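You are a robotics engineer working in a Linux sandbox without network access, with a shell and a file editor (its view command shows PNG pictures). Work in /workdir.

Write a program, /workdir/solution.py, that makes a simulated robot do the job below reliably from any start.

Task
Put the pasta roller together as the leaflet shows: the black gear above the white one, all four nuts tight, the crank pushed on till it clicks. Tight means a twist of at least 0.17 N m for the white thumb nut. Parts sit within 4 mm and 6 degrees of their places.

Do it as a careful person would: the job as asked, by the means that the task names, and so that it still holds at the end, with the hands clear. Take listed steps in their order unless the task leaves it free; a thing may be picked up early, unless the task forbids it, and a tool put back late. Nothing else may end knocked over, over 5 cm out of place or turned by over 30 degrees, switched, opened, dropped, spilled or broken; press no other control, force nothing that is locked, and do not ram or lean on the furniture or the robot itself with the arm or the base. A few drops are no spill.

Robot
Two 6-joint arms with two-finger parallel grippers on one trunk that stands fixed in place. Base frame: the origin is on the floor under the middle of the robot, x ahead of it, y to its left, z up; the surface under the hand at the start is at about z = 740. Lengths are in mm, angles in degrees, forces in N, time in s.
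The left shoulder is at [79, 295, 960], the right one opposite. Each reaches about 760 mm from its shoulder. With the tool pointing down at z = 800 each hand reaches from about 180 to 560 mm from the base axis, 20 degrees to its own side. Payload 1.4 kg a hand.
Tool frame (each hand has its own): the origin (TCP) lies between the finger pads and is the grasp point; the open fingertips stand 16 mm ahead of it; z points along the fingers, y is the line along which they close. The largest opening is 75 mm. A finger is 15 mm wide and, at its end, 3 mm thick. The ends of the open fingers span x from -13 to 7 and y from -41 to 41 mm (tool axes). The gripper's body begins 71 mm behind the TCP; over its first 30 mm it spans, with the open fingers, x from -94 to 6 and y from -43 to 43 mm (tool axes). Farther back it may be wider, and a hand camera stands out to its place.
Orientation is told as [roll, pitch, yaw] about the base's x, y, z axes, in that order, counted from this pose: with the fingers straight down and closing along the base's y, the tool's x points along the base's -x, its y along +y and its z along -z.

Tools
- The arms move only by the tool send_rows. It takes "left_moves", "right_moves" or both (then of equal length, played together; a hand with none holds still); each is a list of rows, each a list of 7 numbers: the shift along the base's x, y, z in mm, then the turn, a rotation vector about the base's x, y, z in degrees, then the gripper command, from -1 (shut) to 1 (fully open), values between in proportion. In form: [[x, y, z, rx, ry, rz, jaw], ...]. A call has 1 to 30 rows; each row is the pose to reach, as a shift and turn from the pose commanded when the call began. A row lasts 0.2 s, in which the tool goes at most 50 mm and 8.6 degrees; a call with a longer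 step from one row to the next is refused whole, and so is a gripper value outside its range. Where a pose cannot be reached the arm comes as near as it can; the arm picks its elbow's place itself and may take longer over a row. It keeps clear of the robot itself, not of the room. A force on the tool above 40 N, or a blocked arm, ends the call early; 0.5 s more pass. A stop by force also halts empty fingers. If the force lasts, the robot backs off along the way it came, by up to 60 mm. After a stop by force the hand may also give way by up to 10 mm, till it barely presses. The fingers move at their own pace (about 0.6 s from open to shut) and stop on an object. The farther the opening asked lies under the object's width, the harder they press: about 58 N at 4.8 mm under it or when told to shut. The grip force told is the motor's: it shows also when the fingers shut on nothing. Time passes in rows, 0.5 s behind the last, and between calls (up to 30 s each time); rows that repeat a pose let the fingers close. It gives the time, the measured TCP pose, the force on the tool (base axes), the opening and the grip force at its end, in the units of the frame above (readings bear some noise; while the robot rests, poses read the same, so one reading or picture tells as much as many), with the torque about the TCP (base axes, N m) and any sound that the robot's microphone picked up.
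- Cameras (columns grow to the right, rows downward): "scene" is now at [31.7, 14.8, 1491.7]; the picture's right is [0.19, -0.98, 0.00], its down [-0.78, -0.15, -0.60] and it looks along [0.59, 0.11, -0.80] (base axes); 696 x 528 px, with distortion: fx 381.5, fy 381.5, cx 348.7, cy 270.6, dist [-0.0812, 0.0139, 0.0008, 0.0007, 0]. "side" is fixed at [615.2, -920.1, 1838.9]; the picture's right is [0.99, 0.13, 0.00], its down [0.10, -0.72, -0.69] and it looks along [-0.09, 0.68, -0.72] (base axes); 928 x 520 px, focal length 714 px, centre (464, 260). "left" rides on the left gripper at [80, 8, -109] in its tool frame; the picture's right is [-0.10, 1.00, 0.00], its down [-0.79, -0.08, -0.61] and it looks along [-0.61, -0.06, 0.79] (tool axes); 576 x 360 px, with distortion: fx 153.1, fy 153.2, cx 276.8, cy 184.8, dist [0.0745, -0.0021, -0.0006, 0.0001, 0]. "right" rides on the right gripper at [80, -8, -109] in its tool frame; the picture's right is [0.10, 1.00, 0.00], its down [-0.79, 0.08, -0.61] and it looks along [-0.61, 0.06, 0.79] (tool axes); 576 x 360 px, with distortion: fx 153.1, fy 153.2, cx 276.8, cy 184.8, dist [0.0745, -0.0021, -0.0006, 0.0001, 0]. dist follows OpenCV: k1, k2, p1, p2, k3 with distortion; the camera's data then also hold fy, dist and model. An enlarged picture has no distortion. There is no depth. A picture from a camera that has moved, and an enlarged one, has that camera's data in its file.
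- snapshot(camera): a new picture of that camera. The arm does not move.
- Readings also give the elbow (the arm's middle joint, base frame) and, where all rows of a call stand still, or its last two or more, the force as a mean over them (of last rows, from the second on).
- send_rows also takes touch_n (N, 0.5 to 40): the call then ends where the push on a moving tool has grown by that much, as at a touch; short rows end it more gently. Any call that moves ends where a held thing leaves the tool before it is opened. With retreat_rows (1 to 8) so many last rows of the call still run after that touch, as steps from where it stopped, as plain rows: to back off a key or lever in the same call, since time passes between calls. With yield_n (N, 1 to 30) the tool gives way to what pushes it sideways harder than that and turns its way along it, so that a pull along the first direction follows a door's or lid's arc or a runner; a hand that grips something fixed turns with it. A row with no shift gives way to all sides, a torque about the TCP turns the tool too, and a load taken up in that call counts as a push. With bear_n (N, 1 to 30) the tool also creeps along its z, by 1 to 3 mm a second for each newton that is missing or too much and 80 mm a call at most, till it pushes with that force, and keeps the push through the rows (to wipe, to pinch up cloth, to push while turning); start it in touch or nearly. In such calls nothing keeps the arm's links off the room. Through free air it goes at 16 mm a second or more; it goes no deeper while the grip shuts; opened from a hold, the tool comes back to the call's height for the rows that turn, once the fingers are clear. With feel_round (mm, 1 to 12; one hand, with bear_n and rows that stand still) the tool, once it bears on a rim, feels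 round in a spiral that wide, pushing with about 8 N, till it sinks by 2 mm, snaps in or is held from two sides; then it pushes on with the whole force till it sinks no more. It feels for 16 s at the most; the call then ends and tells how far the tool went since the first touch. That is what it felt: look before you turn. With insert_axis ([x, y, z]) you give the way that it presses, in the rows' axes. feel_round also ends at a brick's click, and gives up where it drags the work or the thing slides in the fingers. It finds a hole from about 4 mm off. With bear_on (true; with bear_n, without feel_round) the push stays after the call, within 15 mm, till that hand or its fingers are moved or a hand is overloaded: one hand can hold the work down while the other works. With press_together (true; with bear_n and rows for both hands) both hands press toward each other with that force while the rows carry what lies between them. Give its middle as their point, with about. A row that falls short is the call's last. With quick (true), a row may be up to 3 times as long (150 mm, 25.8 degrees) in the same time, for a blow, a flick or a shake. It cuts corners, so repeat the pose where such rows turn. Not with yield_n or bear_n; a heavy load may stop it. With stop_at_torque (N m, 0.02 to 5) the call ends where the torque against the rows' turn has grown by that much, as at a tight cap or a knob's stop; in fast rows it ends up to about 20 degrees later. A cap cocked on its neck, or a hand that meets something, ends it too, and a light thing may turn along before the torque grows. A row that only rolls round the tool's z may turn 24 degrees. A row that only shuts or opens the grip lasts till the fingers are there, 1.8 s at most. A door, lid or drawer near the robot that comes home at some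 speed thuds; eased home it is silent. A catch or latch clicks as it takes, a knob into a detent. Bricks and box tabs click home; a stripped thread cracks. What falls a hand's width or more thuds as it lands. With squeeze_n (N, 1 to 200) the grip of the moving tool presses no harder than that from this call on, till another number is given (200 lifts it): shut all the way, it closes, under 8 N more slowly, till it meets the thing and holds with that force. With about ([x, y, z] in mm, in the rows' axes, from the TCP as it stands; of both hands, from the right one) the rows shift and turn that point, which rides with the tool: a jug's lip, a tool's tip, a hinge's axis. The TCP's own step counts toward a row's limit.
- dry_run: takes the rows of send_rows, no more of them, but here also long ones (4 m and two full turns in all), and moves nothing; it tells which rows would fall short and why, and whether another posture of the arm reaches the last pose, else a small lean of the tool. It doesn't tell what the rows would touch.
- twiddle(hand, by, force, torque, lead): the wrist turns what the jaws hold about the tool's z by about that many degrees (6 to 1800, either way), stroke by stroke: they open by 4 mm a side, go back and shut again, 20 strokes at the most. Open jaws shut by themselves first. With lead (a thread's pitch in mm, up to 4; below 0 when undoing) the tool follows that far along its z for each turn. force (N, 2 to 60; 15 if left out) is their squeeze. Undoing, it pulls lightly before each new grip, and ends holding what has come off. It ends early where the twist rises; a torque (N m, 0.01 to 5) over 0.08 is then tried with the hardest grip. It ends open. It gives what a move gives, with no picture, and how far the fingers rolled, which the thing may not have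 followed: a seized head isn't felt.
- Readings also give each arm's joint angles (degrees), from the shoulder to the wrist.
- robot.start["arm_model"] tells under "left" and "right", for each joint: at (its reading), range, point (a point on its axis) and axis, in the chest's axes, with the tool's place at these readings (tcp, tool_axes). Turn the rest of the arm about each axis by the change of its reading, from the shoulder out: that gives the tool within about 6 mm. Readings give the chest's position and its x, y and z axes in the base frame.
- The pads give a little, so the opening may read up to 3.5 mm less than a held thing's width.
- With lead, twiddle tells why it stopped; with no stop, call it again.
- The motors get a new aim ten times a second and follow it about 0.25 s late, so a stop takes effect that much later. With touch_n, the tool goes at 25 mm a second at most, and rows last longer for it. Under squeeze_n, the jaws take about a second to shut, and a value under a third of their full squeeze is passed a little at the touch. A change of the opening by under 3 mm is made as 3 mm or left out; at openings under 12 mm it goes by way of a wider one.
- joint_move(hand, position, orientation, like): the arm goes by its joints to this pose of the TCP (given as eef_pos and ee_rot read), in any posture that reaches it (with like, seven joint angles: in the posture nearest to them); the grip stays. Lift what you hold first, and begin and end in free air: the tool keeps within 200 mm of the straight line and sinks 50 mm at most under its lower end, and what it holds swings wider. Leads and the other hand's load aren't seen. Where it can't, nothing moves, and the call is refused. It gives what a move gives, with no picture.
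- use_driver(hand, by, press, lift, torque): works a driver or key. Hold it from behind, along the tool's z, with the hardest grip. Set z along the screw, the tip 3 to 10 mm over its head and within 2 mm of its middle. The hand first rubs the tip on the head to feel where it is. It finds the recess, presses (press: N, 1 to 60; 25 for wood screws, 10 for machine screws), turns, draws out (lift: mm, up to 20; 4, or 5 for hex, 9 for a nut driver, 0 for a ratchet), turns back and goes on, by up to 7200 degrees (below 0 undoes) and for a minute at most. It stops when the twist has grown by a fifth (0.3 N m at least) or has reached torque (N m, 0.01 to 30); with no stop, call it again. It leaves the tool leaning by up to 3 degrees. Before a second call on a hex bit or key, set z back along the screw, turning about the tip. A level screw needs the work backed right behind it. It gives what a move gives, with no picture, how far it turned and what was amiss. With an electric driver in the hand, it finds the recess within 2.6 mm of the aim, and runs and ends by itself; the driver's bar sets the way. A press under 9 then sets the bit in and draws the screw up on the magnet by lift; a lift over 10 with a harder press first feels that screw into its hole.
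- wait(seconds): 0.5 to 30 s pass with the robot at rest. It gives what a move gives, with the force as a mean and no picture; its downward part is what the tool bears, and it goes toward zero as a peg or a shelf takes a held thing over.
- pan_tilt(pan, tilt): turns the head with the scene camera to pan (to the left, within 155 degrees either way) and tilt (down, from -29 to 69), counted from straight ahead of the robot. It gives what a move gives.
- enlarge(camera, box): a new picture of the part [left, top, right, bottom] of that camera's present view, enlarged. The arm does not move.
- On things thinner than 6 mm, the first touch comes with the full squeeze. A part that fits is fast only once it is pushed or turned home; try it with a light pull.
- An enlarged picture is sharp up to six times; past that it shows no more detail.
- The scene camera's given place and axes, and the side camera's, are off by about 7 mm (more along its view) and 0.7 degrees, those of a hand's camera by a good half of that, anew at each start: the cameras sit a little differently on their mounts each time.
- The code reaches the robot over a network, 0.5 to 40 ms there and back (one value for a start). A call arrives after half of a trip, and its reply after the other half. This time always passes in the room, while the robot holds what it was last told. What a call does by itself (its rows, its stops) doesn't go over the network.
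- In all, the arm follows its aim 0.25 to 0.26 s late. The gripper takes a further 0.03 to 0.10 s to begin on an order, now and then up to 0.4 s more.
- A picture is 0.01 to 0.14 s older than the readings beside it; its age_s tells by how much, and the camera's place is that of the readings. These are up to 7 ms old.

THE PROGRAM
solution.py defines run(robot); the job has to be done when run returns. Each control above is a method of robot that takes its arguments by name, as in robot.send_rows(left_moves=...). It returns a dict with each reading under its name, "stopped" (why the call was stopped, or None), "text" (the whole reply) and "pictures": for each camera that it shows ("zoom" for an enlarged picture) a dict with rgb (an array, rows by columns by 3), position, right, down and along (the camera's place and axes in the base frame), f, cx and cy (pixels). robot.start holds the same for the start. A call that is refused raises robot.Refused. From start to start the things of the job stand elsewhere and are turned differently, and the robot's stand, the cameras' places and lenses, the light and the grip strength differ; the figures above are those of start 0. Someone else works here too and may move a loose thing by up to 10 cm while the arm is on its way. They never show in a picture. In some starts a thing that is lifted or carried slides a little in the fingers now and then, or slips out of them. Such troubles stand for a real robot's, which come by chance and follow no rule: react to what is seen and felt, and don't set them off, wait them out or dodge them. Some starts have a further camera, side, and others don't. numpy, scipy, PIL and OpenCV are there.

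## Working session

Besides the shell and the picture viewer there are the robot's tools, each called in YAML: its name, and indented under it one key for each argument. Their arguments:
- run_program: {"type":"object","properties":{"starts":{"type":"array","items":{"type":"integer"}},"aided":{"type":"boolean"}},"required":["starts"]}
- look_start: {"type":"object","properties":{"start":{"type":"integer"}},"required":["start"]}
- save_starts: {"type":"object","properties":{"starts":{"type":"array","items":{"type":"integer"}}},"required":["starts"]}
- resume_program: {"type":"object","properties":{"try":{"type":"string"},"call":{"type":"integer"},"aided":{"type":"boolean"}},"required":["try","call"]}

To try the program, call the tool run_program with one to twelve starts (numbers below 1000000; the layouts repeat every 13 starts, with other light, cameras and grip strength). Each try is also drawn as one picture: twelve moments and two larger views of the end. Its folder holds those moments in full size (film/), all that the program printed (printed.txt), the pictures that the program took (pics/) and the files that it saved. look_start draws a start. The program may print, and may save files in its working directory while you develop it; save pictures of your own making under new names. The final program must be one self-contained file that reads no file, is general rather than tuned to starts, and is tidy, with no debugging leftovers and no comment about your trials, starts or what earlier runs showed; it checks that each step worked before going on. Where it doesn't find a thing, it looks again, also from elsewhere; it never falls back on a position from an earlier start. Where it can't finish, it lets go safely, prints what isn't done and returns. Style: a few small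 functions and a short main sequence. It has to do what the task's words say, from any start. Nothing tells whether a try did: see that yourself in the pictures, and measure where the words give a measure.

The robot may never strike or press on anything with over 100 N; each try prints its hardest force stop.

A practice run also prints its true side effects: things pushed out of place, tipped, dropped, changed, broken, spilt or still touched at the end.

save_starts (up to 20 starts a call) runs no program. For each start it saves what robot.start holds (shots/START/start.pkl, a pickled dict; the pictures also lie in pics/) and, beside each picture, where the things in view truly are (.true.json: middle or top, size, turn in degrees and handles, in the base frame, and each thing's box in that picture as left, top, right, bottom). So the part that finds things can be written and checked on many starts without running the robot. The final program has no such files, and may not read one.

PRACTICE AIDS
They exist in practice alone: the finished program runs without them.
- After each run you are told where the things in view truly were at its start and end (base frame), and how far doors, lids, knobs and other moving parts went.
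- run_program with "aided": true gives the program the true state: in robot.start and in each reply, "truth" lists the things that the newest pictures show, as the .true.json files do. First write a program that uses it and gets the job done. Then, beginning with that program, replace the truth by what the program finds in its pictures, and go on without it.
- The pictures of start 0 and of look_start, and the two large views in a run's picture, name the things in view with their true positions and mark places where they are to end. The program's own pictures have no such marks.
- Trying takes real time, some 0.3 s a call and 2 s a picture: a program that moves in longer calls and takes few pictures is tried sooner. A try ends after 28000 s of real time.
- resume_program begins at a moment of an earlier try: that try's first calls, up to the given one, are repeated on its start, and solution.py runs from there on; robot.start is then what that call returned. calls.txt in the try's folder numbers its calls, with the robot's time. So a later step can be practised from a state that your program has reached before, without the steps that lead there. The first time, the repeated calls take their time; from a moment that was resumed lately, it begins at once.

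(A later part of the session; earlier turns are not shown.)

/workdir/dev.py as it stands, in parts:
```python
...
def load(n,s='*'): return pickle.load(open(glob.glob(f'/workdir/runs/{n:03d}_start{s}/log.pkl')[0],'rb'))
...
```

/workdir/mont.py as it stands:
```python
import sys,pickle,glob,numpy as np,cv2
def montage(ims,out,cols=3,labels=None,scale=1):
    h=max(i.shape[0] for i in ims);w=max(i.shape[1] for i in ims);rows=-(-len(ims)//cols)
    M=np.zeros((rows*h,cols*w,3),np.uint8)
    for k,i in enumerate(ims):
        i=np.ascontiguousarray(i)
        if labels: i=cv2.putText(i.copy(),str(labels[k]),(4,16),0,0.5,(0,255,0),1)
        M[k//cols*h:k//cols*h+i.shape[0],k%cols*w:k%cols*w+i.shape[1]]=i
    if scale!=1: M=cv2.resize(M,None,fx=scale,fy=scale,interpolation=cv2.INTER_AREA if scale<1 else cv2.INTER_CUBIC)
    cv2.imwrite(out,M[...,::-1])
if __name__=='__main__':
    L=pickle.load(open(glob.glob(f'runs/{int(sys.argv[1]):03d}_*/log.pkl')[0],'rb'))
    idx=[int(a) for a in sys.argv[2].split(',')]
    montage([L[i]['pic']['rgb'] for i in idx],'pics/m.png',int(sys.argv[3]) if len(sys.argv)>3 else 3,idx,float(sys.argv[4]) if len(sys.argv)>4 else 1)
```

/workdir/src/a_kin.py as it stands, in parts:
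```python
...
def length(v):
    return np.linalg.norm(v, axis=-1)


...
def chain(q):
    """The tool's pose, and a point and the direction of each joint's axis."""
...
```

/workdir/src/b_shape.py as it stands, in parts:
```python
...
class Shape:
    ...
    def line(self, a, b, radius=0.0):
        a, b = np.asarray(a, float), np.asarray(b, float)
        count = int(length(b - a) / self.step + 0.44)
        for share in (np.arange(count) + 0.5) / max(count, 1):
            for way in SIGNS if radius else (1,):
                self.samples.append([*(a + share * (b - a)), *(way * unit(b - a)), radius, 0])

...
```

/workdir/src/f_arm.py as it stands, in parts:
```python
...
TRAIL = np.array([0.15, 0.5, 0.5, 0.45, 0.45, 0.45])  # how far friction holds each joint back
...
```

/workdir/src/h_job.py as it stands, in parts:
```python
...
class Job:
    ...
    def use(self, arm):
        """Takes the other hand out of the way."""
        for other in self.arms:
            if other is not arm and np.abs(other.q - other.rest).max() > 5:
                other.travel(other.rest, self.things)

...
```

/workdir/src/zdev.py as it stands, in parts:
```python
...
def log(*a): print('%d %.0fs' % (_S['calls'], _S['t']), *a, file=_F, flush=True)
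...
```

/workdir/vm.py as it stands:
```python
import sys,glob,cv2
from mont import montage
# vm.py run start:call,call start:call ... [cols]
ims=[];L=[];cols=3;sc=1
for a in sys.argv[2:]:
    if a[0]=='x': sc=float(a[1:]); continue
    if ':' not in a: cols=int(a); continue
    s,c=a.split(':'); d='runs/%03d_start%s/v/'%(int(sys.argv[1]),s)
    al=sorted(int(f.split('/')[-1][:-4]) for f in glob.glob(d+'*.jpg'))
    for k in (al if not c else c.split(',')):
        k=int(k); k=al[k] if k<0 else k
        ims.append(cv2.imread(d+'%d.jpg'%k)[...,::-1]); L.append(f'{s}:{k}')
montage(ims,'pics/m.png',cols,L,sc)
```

```bash
cd /workdir; for s in 0 1 6 9; do echo == $s; sed -n '/STEP 1$/,/CK 2/p' runs/011_start$s/log.txt | cut -c1-230 | sed 's/array//g'; done; grep -h SETBACK runs/011_start*/log.txt
```

```text
== 0
35 39s STEP 1
35 39s  plan frame [520. 104. 808.] ('left', 16, ([-80.  , -28.66,  73.83]), ([ 0.  ,  0.21, -0.98]), 'q', ([-13.,  56.,  60.,  57.,  -2., -12.]), 'to', ([396., 106., 740.]), ([-22.,  21., 120.,  34.,   7.
36 41s   go l 6 [498. 196. 908.] err [-3.   0.1  1.1] dq [-0.02 -0.96  1.45 -0.49 -0.15 -0.16] sd [ 1.  1. -1.  1. -1. -1.] w 31.7 F [-7.  1. -2.]
37 41s   fit left frame f277 score 0.84/0.84 [ 0.23 -0.76  1.46 -0.44  0.    0.1 ] [-1.04 -0.26  0.   -0.   -0.    0.03] cpu 0.1
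38 44s   go l 10 [517. 190. 814.] err [0.2 0.3 1.9] dq [ 0.1  -0.11 -0.24  0.34 -0.12  0.25] sd [-1.  1.  1. -1. -0.  1.] w 31.7 F [-1.  0.  0.]
40 45s   settle 2 [ 0.58 -1.13  0.07] sag [-0.07 -0.1   0.53 -0.28  0.24 -0.3 ]
41 46s   grip l 0 16.0 58.1
42 51s   go l 20 [338. 168. 815.] err [39.6  2.1 -4. ] dq [ -0.11   1.2    0.42 -10.34   5.21  -3.11] sd [ 0. -1.  1. -1.  1.  1.] w 16.8 F [20. -3. -0.]
44 54s   grip l 23.8 23.7 0.5
45 55s   go l 6 [350. 162. 883.] err [-1.1  2.5 -3.9] dq [ 0.24  0.3   0.54 -0.42  0.08 -0.25] sd [-1. -1. -1.  1.  1.  1.] w 23.7 F [ 0.  1. -2.]
46 55s   fit left frame f262 score 0.39/0.39 [-1.01 -0.95 -3.54  0.5  -0.12 -0.21] [-2.15 -7.31  1.52  0.04  0.17  0.84] cpu 0.1
46 55s SETBACK the frame does not show where it was
46 55s CK 2
== 1
25 35s STEP 1
25 35s  plan frame [537. 157. 808.] None cpu 0.1
25 35s  plan frame [537. 157. 808.] ('left', 16, ([-80., -27.,  78.]), ([ 0.,  0., -1.]), 'q', ([-10.,  54.,  64.,  63.,   3.,  23.]), 'to', ([517., 150., 740.]), ([-12.,  46.,  78.,  57.,   3.,  32.])) cp
26 38s   go l 7 [489. 226. 908.] err [-1.  -0.6  3. ] dq [-0.15 -0.9   0.88 -0.39  0.17  0.01] sd [ 1.  1. -1.  1.  1.  1.] w 32.4 F [-6.  1. -1.]
27 38s   fit left frame f283 score 0.84/0.84 [-0.53 -0.6  -0.49 -0.11 -0.2   0.02] [-0.92 -0.37 -0.   -0.   -0.    0.02] cpu 0.1
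28 40s   go l 11 [488. 227. 818.] err [ 0.6 -1.1  3.7] dq [-0.09 -0.68  0.33 -0.18 -0.07  0.17] sd [ 1.  1.  1. -1. -1. -0.] w 32.4 F [ 1. -0.  2.]
29 41s   settle 1 [-0.71  0.04 -0.47] sag [ 0.06  0.22  0.07 -0.08  0.08 -0.12]
30 42s   grip l 0 15.8 56.7
31 44s   go l 6 [459. 212. 817.] err [18.9  8.3 -0.4] dq [ 0.25 -0.19 -0.28 -4.16  1.92 -6.54] sd [-1. -1.  1. -1. -1.  1.] w 16.1 F [16.  7.  3.]
33 46s   grip l 22.8 22.8 0.0
34 48s   go l 6 [472. 220. 901.] err [-0.8  0.5 -4.5] dq [ 0.05  0.84 -0.3   0.29 -0.05 -0.21] sd [-1. -1. -1.  1. -1.  1.] w 22.8 F [-4.  1. -2.]
35 48s   fit left frame f276 score 0.51/0.51 [ 0.1  -0.1   1.15 -0.31 -1.03  0.05] [-0.71 -2.1   0.23 -0.01  0.01  0.07] cpu 0.1
35 48s  plan frame [531. 156. 811.] None cpu 0.1
35 48s  plan frame [531. 156. 811.] ('left', 16, ([-80.  , -25.75,  77.93]), ([ 0.  , -0.1 , -0.99]), 'q', ([-10.,  52.,  67.,  62.,   2.,  24.]), 'to', ([521., 153., 743.]), ([-11.,  46.,  78.,  57.,   2.
36 50s   go l 7 [481. 224. 913.] err [-0.4 -0.3 -0.5] dq [-0.13 -0.11  0.3  -0.21  0.16 -0.27] sd [ 1.  1. -1.  1. -1. -1.] w 31.9 F [-7.  1. -3.]
37 50s   fit left frame f292 score 0.51/0.51 [-0.2  -0.27 -0.07 -0.06 -0.52 -0.01] [-0.29 -0.32  0.03 -0.   -0.01 -0.12] cpu 0.1
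38 53s   go l 10 [481. 225. 818.] err [ 0.3  0.2 -0.1] dq [-0.04 -0.28  0.48 -0.51  0.17 -0.06] sd [ 0.  1.  1. -1. -1.  0.] w 31.9 F [1. 0. 2.]
39 54s   grip l 0 15.8 56.5
40 56s   go l 6 [457. 211. 818.] err [18.7  8.5 -0.1] dq [ 0.24 -0.54  0.24 -4.58  2.03 -6.48] sd [-1. -1.  1. -1. -1.  1.] w 16.1 F [17.  8.  4.]
42 58s   grip l 22.8 22.8 0.1
43 60s   go l 6 [471. 221. 902.] err [-0.8  0.  -5.5] dq [-0.05  0.92 -0.23  0.19  0.06 -0.01] sd [-1. -1. -1.  1. -1.  1.] w 22.8 F [ 0.  1. -1.]
44 60s   fit left frame f283 score 0.37/0.37 [-0.27 -0.14 -1.44  0.13 -0.51 -0.  ] [ 0.63 -4.93  1.06 -0.   -0.02 -0.11] cpu 0.1
44 60s SETBACK the frame does not show where it was
44 60s CK 2
== 6
25 36s STEP 1
25 36s  plan frame [531.  83. 809.] ('left', 16, ([-80.  , -28.25,  77.93]), ([ 0.  ,  0.1 , -0.99]), 'q', ([-15.,  60.,  52.,  61.,  -1.,   6.]), 'to', ([422.,  95., 740.]), ([-20.,  26., 111.,  35.,   3.
26 38s   go l 6 [509. 170. 914.] err [1.5 1.1 1.9] dq [ 0.17  0.68 -1.69  1.02 -0.06 -0.25] sd [ 1.  1. -1.  1. -1.  1.] w 32.4 F [-8.  2. -2.]
27 38s   fit left frame f287 score 0.84/0.84 [ 3.69 -0.3   3.53 -0.15 -0.44  0.14] [-1.86 -0.23  0.   -0.   -0.    0.03] cpu 0.1
28 41s   go l 10 [520. 169. 819.] err [ 0.5 -1.7  4.6] dq [-0.1  -0.55 -0.03  0.16 -0.12  0.34] sd [-0.  1.  1. -1. -1.  1.] w 32.4 F [ 1. -0.  2.]
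31 43s   settle 3 [-1.19 -0.02 -2.42] sag [ 0.04  0.27 -0.39  0.1   0.32 -0.67]
32 44s   grip l 0 15.9 50.0
33 48s   go l 17 [363. 157. 817.] err [50.6  1.2 -3.9] dq [ -0.1    1.3   -1.02 -10.93   5.52  -4.62] sd [-1. -1.  1. -1.  1.  1.] w 16.8 F [20. -3.  1.]
35 51s   grip l 23.7 23.6 0.1
36 53s   go l 7 [391. 152. 900.] err [ 2.4  2.8 -3.5] dq [ 0.39  1.01 -0.55  0.09  0.2  -0.68] sd [-1. -1. -1.  1.  1.  1.] w 23.6 F [ 0.  0. -3.]
37 53s   fit left frame f274 score 0.39/0.39 [-1.41 -0.75 -2.73  0.01 -0.12 -0.03] [ -3.41 -10.08   2.54   0.03   0.14   0.6 ] cpu 0.1
37 53s SETBACK the frame does not show where it was
37 53s CK 2
== 9
25 35s STEP 1
25 35s  plan frame [530. 149. 808.] ('left', 16, ([-80.  , -28.25,  77.93]), ([ 0.  ,  0.1 , -0.99]), 'q', ([-10.,  61.,  50.,  66.,   1.,  -6.]), 'to', ([427., 117., 740.]), ([-19.,  27., 110.,  40.,   6.
26 37s   go l 6 [518. 238. 913.] err [ 0.2 -3.8  8.6] dq [-0.44 -0.83 -0.49  0.41  0.04  0.33] sd [ 1.  1. -1.  1.  1. -1.] w 31.6 F [-2.  1.  0.]
27 37s   fit left frame f284 score 0.85/0.85 [ 0.9  -1.25  1.85 -0.12 -0.23  0.03] [-1.79 -0.11  0.   -0.   -0.    0.01] cpu 0.1
28 40s   go l 11 [528. 236. 818.] err [ 1.9 -1.3  2.3] dq [-0.09 -0.29 -0.03 -0.27  0.    0.27] sd [-1.  1.  1. -1.  0.  1.] w 31.6 F [3. 1. 1.]
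31 42s   settle 3 [-1.84  0.11 -1.98] sag [ 0.04 -0.24 -0.16  0.08 -0.01 -0.49]
32 43s   grip l 0 16.0 50.7
33 48s   go l 19 [367. 178. 817.] err [39.  13.5 -2.6] dq [ 0.7   0.35 -0.1  -8.37  5.99 -4.88] sd [-1. -1.  1. -1.  1.  1.] w 16.0 F [17.  7.  0.]
35 50s   grip l 23.0 22.8 0.0
36 52s   go l 6 [386. 185. 896.] err [-0.3  1.  -1.4] dq [ 0.2   0.06  0.25 -0.23 -0.17 -0.28] sd [-1. -1. -1.  1.  1.  1.] w 22.8 F [ 2. -0. -2.]
37 52s   fit left frame f273 score 0.42/0.42 [-0.5  -0.27 -1.03  0.23 -0.97 -0.04] [ 0.67 -3.45  0.68 -0.    0.19  0.95] cpu 0.1
37 52s  plan frame [466. 128. 813.] ('left', 16, ([ 80.  , -25.75,  77.93]), ([ 0.  , -0.1 , -0.99]), 'q', ([-30.,  62.,  47.,  69.,   5.,  54.]), 'to', ([371.,  79., 745.]), ([-46.,  40.,  89.,  49.,   4.
38 54s   go l 9 [471.  36. 911.] err [2.  0.4 9.2] dq [ 0.25 -1.02 -0.13 -0.07 -0.34 -0.4 ] sd [-1.  1. -1.  1. -1.  1.] w 31.8 F [ 2. -1.  2.]
39 54s   fit left frame f290 score 0.35/0.35 [-3.71 -2.07 -4.49  0.53 -0.5  -0.02] [-0.94 -1.95  0.38 -0.   -0.15 -0.77] cpu 0.1
39 54s SETBACK the frame does not show where it was
39 54s CK 2
46 55s SETBACK the frame does not show where it was
70 100s SETBACK the frame does not show where it was
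99 154s SETBACK the frame does not show where it was
111 175s SETBACK the fingers missed the feed table
44 60s SETBACK the frame does not show where it was
50 72s SETBACK the frame does not show where it was
63 94s SETBACK the frame does not show where it was
75 118s SETBACK the frame does not show where it was
86 143s SETBACK the frame does not show where it was
37 53s SETBACK the frame does not show where it was
47 68s SETBACK the frame does not show where it was
61 92s SETBACK the frame does not show where it was
89 142s SETBACK the frame does not show where it was
105 172s SETBACK the frame does not show where it was
39 54s SETBACK the frame does not show where it was
46 67s SETBACK the frame does not show where it was
66 100s SETBACK the frame does not show where it was
82 130s SETBACK the frame does not show where it was
95 154s SETBACK the frame does not show where it was
```

```bash
cd /workdir && cat > t_mov.py <<'E'
from dev import *
import matplotlib; matplotlib.use('Agg'); import matplotlib.pyplot as plt
fs=sorted(glob.glob('runs/%03d_*/mov.pkl'%int(sys.argv[1])))
fig,ax=plt.subplots(len(fs),6,figsize=(17,2.2*len(fs)))
for i,f in enumerate(fs):
    for n,q0,st,q,sd,sag,h,push in pickle.load(open(f,'rb')):
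        if push is not None: continue
        lag=st[-1]+sag+TRAIL*sd-q; P=np.vstack([q0,st]); v=P[-1]-P[max(-3,-len(P))]
        r=length(chain(q)[0][:2,3])
        for j in range(6):
            if abs(v[j])>0.3: ax[i,j].plot(r if sys.argv[2]=='r' else np.log10(abs(v[j])),lag[j],('r' if v[j]>0 else 'b')+('.' if n=='left' else '+'))
    for a in ax[i]: a.set_ylim(-2,2); a.grid()
plt.tight_layout(); plt.savefig('pics/m.png',dpi=90)
E
python t_mov.py 11 v
```

```text
Traceback (most recent call last):
  File "/workdir/t_mov.py", line 2, in <module>
    import matplotlib; matplotlib.use('Agg'); import matplotlib.pyplot as plt
    ^^^^^^^^^^^^^^^^^
ModuleNotFoundError: No module named 'matplotlib'
```

View /workdir/pics/m.png

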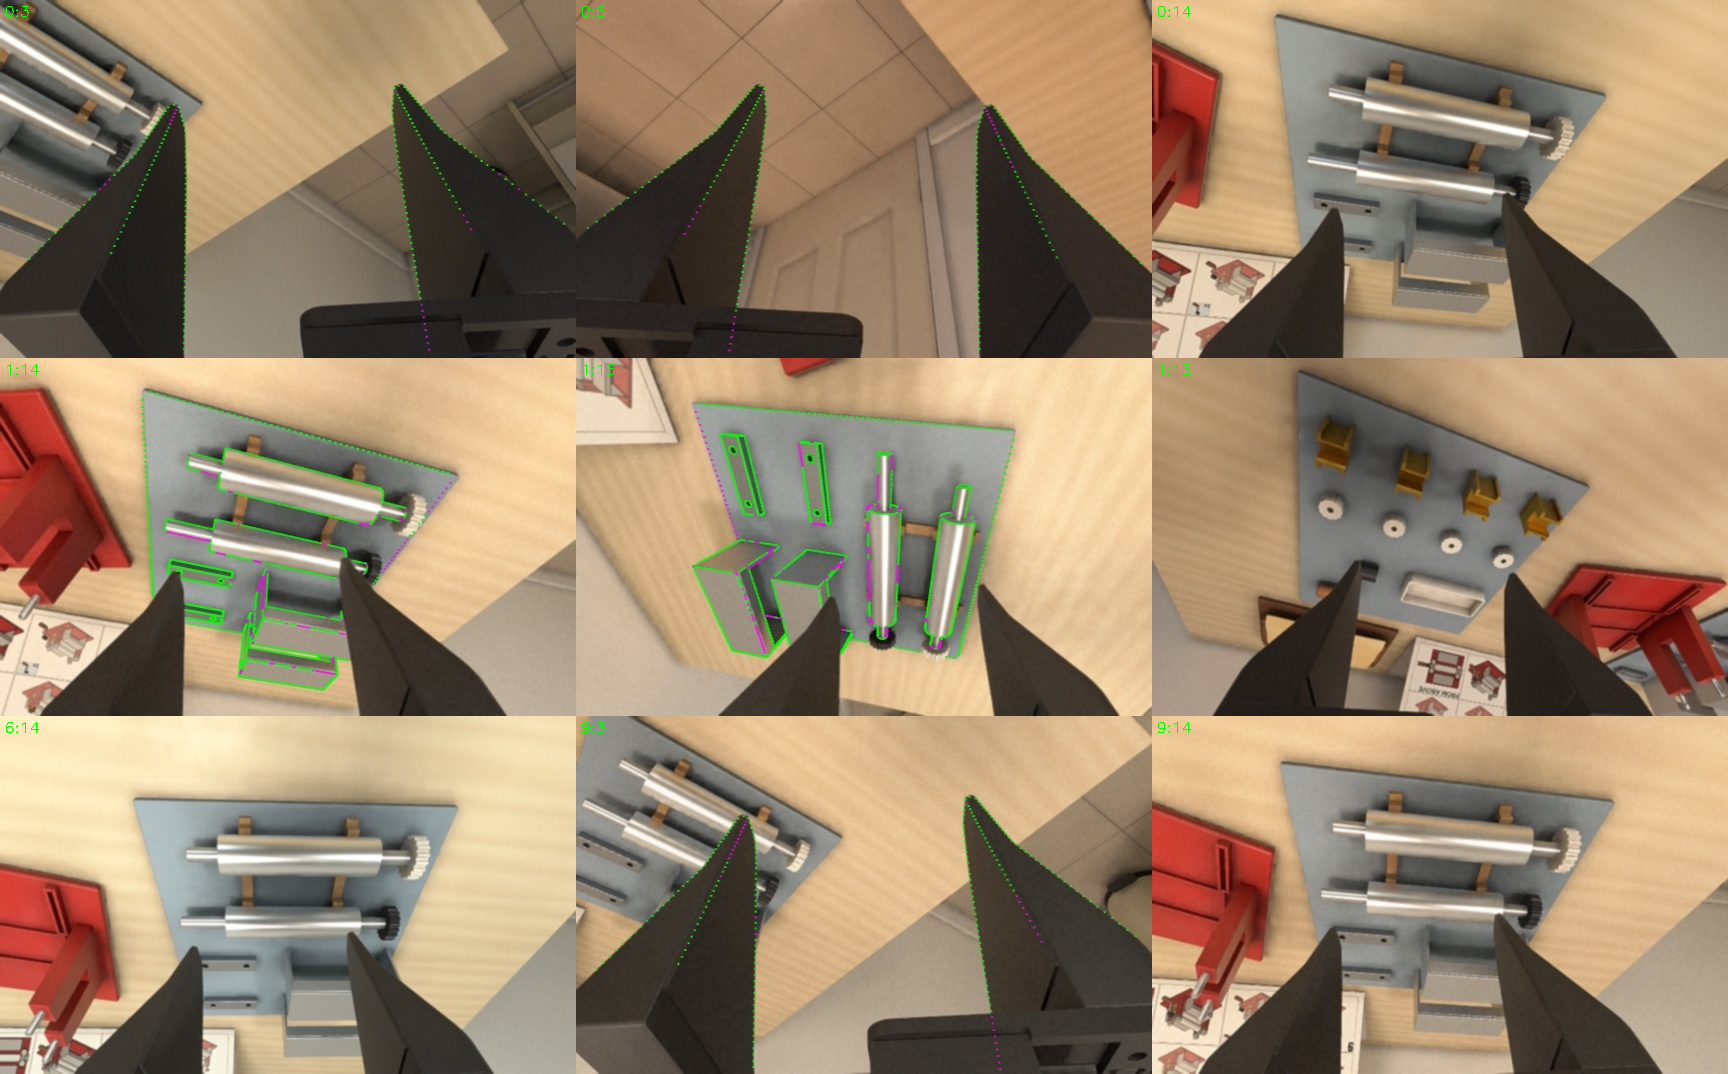

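```bash
cd /workdir && cat > t_mov.py <<'E'
from dev import *
fs=sorted(glob.glob('runs/%03d_*/mov.pkl'%int(sys.argv[1])))
W,H=250,170; im=np.full((H*len(fs),W*6,3),255,np.uint8)
for i,f in enumerate(fs):
    for j in range(6):
        cv2.rectangle(im,(j*W,i*H),(j*W+W,i*H+H),(0,0,0))
        for g in (-1,0,1): cv2.line(im,(j*W,int(i*H+H/2-g*H/4)),(j*W+W,int(i*H+H/2-g*H/4)),(200,200,200))
    for n,q0,st,q,sd,sag,h,push in pickle.load(open(f,'rb')):
        if push is not None: continue
        lag=st[-1]+sag+TRAIL*sd-q; P=np.vstack([q0,st]); v=P[-1]-P[max(-3,-len(P))]
        r=length(chain(q)[0][:2,3]); up=chain(P[-1])[0][2,3]-chain(P[-2])[0][2,3]
        for j in range(6):
            if abs(v[j])>0.3:
                x=(r-150)/550 if sys.argv[2]=='r' else (np.log10(abs(v[j]))+.55)/2
                cv2.circle(im,(int((j+x)*W),int(i*H+H/2-lag[j]*H/4)),3,(0,0,255) if v[j]>0 else (255,0,0),-1 if n=='left' else 1)
cv2.imwrite('pics/m.png',im)
E
python t_mov.py 11 v && cp pics/m.png pics/m1.png && python t_mov.py 11 r && python -c "
import cv2,numpy as np; cv2.imwrite('pics/m.png',np.vstack([cv2.imread('pics/m1.png'),cv2.imread('pics/m.png')[:340]]))"
```

```text
(no output)
```

View /workdir/pics/m.png

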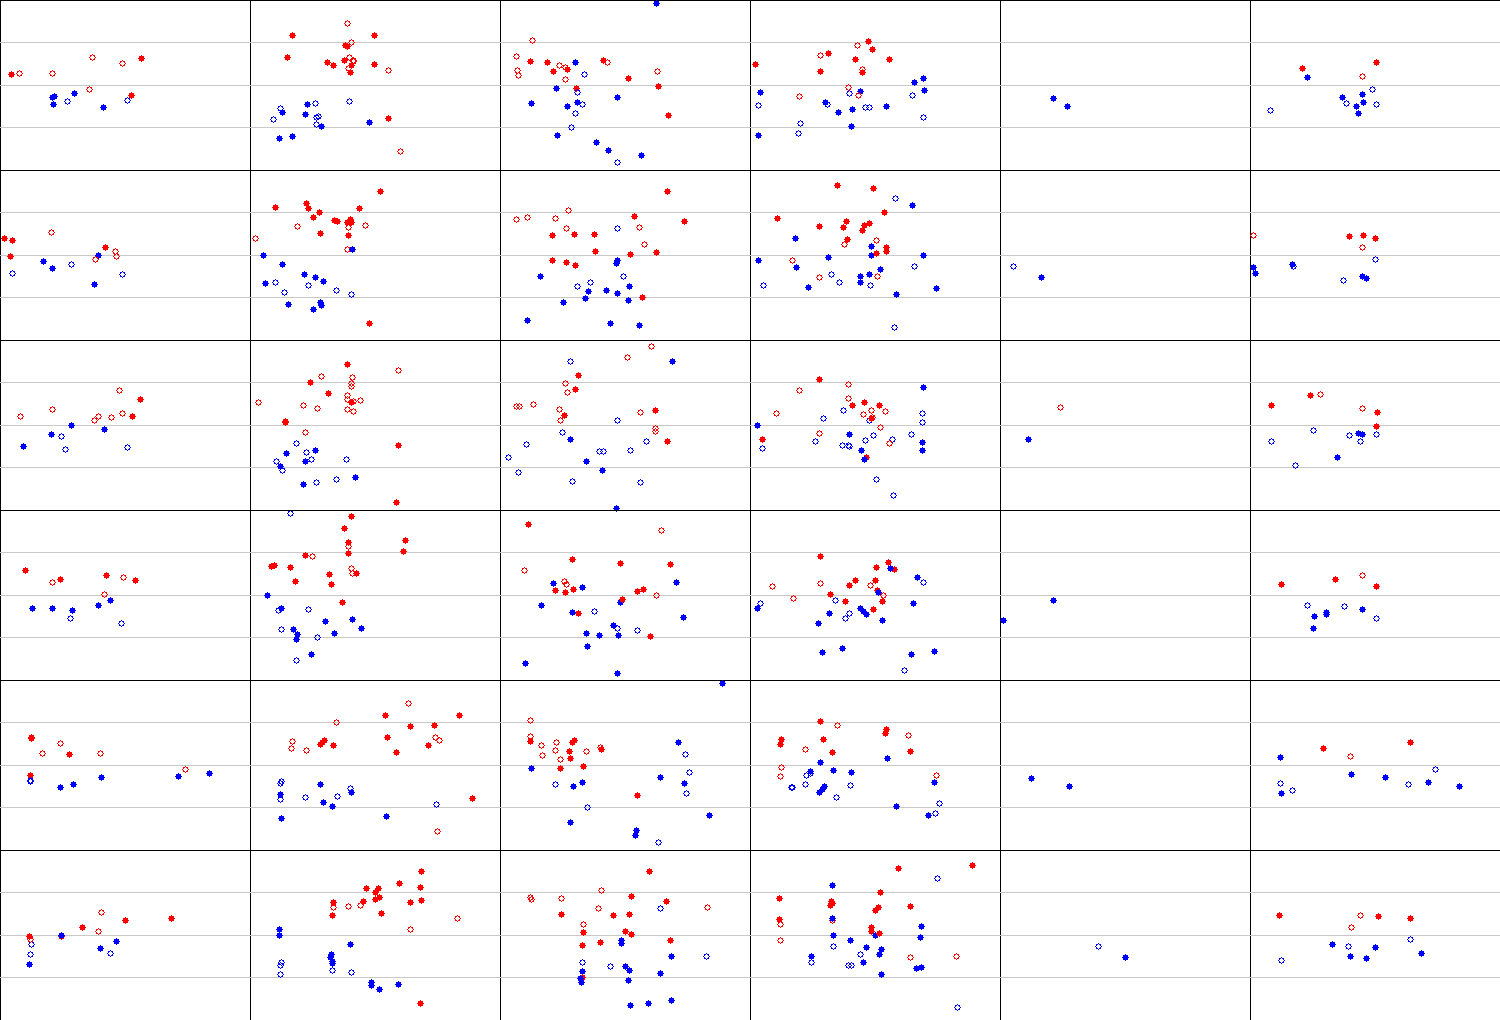

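```bash
cd /workdir && cat > lg <<'E'
#!/bin/bash
# lg run start from to [grep -v pattern]
f=runs/$(printf %03d $1)_start$2/log.txt
awk -v a=$3 -v b=$4 '$1+0>=a && $1+0<=b' $f | sed -e 's/array//g' -e 's/ sd \[[^]]*\]//' -e 's/ cpu [0-9.]*//' -e 's/  */ /g' -e 's/\[ /[/g' -e 's/\. / /g' -e 's/\.\]/]/g' -e 's/[(),]//g' -e 's/ \]/]/g' | grep -v -E "${5:-zzzz}" | cut -c1-200
E
chmod +x lg; ./lg 11 1 67 84 | sed 's/ dq \[[^]]*\]//'; ./lg 11 0 104 111 | sed 's/ dq \[[^]]*\]//'; ./lg 11 9 51 66| sed 's/ dq \[[^]]*\]//'; ./lg 11 0 47 70 ' go '
```

```text
67 103s TEXT send_rows heard: thud
67 103s grip r 29.8 29.8 0.1
68 105s go r 4 [154 -622 869] err [-1.3 0.7 -2.5] w 29.8 F [0 -0 -2]
68 105s CK 7
68 105s STEP 7
68 105s plan white roller [438 443 770] 'left' 32 [-15.07 0  0.64] [0.1  0  -0.99] 'q' [16. 41. 99. 42. -2. -110] 'to' [529. 156. 818] [-23. 48. 74. 45. 6. -53]
69 107s go r 8 [206 -461 1009] err [1.4 1.1 -1.6] w 29.8 F [1 -4 1]
70 111s go l 15 [438 458 820] err [-0.5 -0.2 0.9] w 47.8 F [-3 -0 1]
71 111s fit left white roller f246 score 0.79/0.80 [0.62 3.45 0.59 0.07 0.13 0.05] [0.56 -0.08 -0 -0 0 -0.05]
72 113s go l 8 [438 453 771] err [-0.9 0.2 0] w 47.8 F [0 -0 1]
73 114s grip l 0 31.2 56.8
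74 118s go l 19 [523 170 853] err [-6 -1.3 7.2] w 31.2 F [3 -2 8]
75 118s fit left frame f216 score 0.38/0.38 [-1.36 4.33 2.39 -0.82 0.05 0.43] [-1.09 -1.75 0.38 -0 0.13 0.59]
75 118s SETBACK the frame does not show where it was
76 120s go l 3 [518 169 880] err [-1.9 0.4 -12.2] w 31.2 F [-3 1 -4]
76 120s GAP [-1.59 2.02 27.41] [-1.52 1.22 -0.52]
77 126s go l 27 [182 627 836] err [-3.1 -2.3 -7.9] w 31.2 F [1 0 -2]
77 126s GAP [-567.03 -170.54 24.76] [-14.66 11.96 144.68]
79 128s grip l 38.2 38.2 0.1
80 129s go l 5 [176 624 865] err [-0.3 -2.4 -3.5] w 38.2 F [0 -1 -2]
80 129s CK 8
80 129s STEP 11
80 129s plan bridge [584 363 753] 'left' 18 [0  -1.25 17.93] [0  0.1  -0.99] 'q' [-2. 74. 39. 68. 9. -91] 'to' [496. 229. 859] [-10. 45. 66. 65. 5. 25]
81 134s go l 20 [584 359 791] err [0.7 -0.7 2] w 34.3 F [-11 0 2]
82 134s fit left bridge f400 score 0.69/0.68 [-2.05 1.02 0.98 -0.52 -0.24 0.3] [-0.23 0.66 -0.01 0 0 0.42]
83 136s go l 7 [583 362 766] err [0 0.1 0.5] w 34.3 F [6 -1 2]
84 137s grip l 0 16.8 56.8
104 164s go l 5 [170 626 876] err [0.5 1 1.4] w 56.5 F [-0 0 -1]
104 164s CK 4
104 164s STEP 4
104 164s plan feed table [670 480 785] None
104 164s plan feed table [670 480 785] 'left' 50 [-25. 0. 66] [0.09 -0.5  -0.86] 'q' [10. 74. 33. 47. 1. -107] 'to' [320. 400. 740] [40. 35. 111. 65. -15. 98]
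104 164s plan feed table [320 400 777] 'left' 50 [-25. 0. 66] [-0. 0. -1] 'q' [18. 23. 122. 41. -1. -55] 'to' [397. 86. 750] [-36. 36. 98. 43. 7. -39]
105 169s go l 17 [641 449 866] err [-0 -1.3 8.7] w 66.4 F [-6 -1 -0]
106 169s fit left feed table f294 score 0.75/0.80 [-0.47 -0.37 -0.17 0.38 0.37 -0] [0.41 0.35 -0 -0 0 0.16]
107 171s go l 10 [671 456 814] err [-0.8 -4.3 2.8] w 66.6 F [0 -0 1]
110 174s settle 3 [5.36 -0.06 6.39] sag [0.3 0.3 -0.05 1.5 0.39 0.14]
111 175s grip l 0 0.0 44.7
111 175s SETBACK the fingers missed the feed table
111 175s CK 5
51 74s go l 4 [168 622 855] err [0.2 0.6 -2.1] w 24.0 F [0 -0 -2]
51 74s CK 12
51 74s STEP 12
51 74s plan bridge [656 359 753] None
51 74s plan bridge [656 359 753] None
51 74s plan bridge [656 359 753] None
51 74s plan bridge [656 359 753] None
51 74s plan bridge [656 359 753] None
51 74s plan bridge [656 359 753] None
51 74s plan bridge [656 359 753] None
52 79s go l 18 [663 359 791] err [0.2 -1.7 4.9] w 41.0 F [2 -0 1]
53 79s fit left bridge f562 score 0.70/0.69 [-0.26 -0.82 2.65 0.01 0.67 0.18] [-1.03 -0.49 0 0 -0 -0.01]
54 81s go l 8 [672 358 767] err [1.5 -0.8 5.3] w 41.0 F [-2 -1 1]
55 82s settle 1 [0.3 -0.82 0.69] sag [0.04 0.4 -0.14 -0.12 0.28 -0.05]
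56 85s go l 14 [577 357 785] err [-1.7 -0.2 -6.4] w 41.0 F [-1 -1 -2]
57 85s fit left bridge f530 score 0.69/0.70 [-0.55 0.2 1.1 -0.07 -0.07 0.09] [3.92 1.03 -0.01 -0 -0 -0.56]
57 85s plan bridge [564 358 753] 'left' 18 [0  -13  17.7] [0. 0. -1] 'q' [-1. 71. 43. 69. 3. -86] 'to' [487. 51. 858] [-40. 43. 73. 61. 12. -115]
58 89s go l 16 [564 345 791] err [4.7 2.6 1.2] w 34.0 F [-0 -0 1]
59 89s fit left bridge f398 score 0.68/0.67 [2.17 4.21 -2.29 0.02 0.24 -0.23] [1.84 2.57 -0.01 0 0 0.93]
60 92s go l 8 [566 347 765] err [2.3 0.6 3.5] w 34.0 F [2 -0 4]
63 94s settle 3 [1.66 0.04 2.93] sag [0.06 1.15 0.14 0.01 0.07 -0.1]
64 95s grip l 0 17.0 49.9
65 100s go l 19 [471 45 909] err [-0.5 3.5 -11.1] w 17.0 F [-3 2 0]
66 100s fit left frame f371 score 0.40/0.40 [-0.22 -0.68 0.38 0.27 0.1 -0.14] [0.27 0.06 -0.01 -0 -0.05 -0.26]
66 100s SETBACK the frame does not show where it was
49 67s fit right tray f316 score 0.61/0.71 [-0.29 -1.7 0.23 0.61 -0.23 -0.06] [-0.93 -0.46 -0.01 -0 0 -0.13]
53 72s settle 3 [1.87 -0.03 -0] sag [-0.12 0.39 0.08 0.54 0.08 0.07]
54 73s grip r 0 47.5 57.9
56 80s fit right tray f275 score 0.62/0.62 [1.1 -1.94 -4.42 -0.73 -0.1 -0.93]
60 84s grip r 53.2 53.1 0.1
61 86s plan tray [304 -217 750] 'right' 46 [37.43 0  26.43] [-0.21 0  -0.98] 'q' [13. 19. 138. 24. 12. 76] 'to' [451. 109. 761] [45. 70. 39. 60. 5. 68]
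63 89s fit right tray f388 score 0.67/0.69 [0.92 2.19 -1.86 0.1 -0.1 -0.04] [-0.28 -1.76 -0 -0 -0 0.6]
67 94s settle 3 [-2.12 -0.7 -2.51] sag [0.19 -0.56 -0.77 -0.13 0.25 0.28]
68 95s grip r 0 44.9 57.5
70 100s fit right frame f332 score 0.19/0.19 [-1.32 4.6 1.49 -0.63 0.24 -0.25] [0.21 0.51 -0.11 -0.01 -0.06 -0.29]
70 100s SETBACK the frame does not show where it was
```

```bash
cd /workdir && sed -n '/^105 /,/^111 /p' runs/011_start0/log.txt | cut -c1-200; ./lg 11 1 74 77 'fit|GAP|SETB'; python vm.py 11 0:106,56,49 1:75 9:57,66
```

```text
105 169s   go l 17 [641. 449. 866.] err [-0.  -1.3  8.7] dq [-0.09 -1.16  0.47  0.17 -0.13 -0.38] sd [-1.  1. -1. -1.  1. -1.] w 66.4 F [-6. -1. -0.]
106 169s   fit left feed table f294 score 0.75/0.80 [-0.47 -0.37 -0.17  0.38  0.37 -0.  ] [ 0.41  0.35 -0.   -0.    0.    0.16] cpu 0.1
107 171s   go l 10 [671. 456. 814.] err [-0.8 -4.3  2.8] dq [-0.36  0.78 -2.65  2.81 -0.03 -0.11] sd [ 1.  1. -1.  1. -1. -0.] w 66.6 F [ 0. -0.  1.]
110 174s   settle 3 [ 5.36 -0.06  6.39] sag [ 0.3   0.3  -0.05  1.5   0.39  0.14]
111 175s   grip l 0 0.0 44.7
74 118s go l 19 [523 170 853] err [-6 -1.3 7.2] dq [-0.4 -0.5 -0.93 2.6 0.06 0.37] w 31.2 F [3 -2 8]
76 120s go l 3 [518 169 880] err [-1.9 0.4 -12.2] dq [-0.08 0.88 1.19 -1.19 -0.01 -0.21] w 31.2 F [-3 1 -4]
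77 126s go l 27 [182 627 836] err [-3.1 -2.3 -7.9] dq [0.17 0.27 1.57 -1.71 0.4 -0.3] w 31.2 F [1 0 -2]
```

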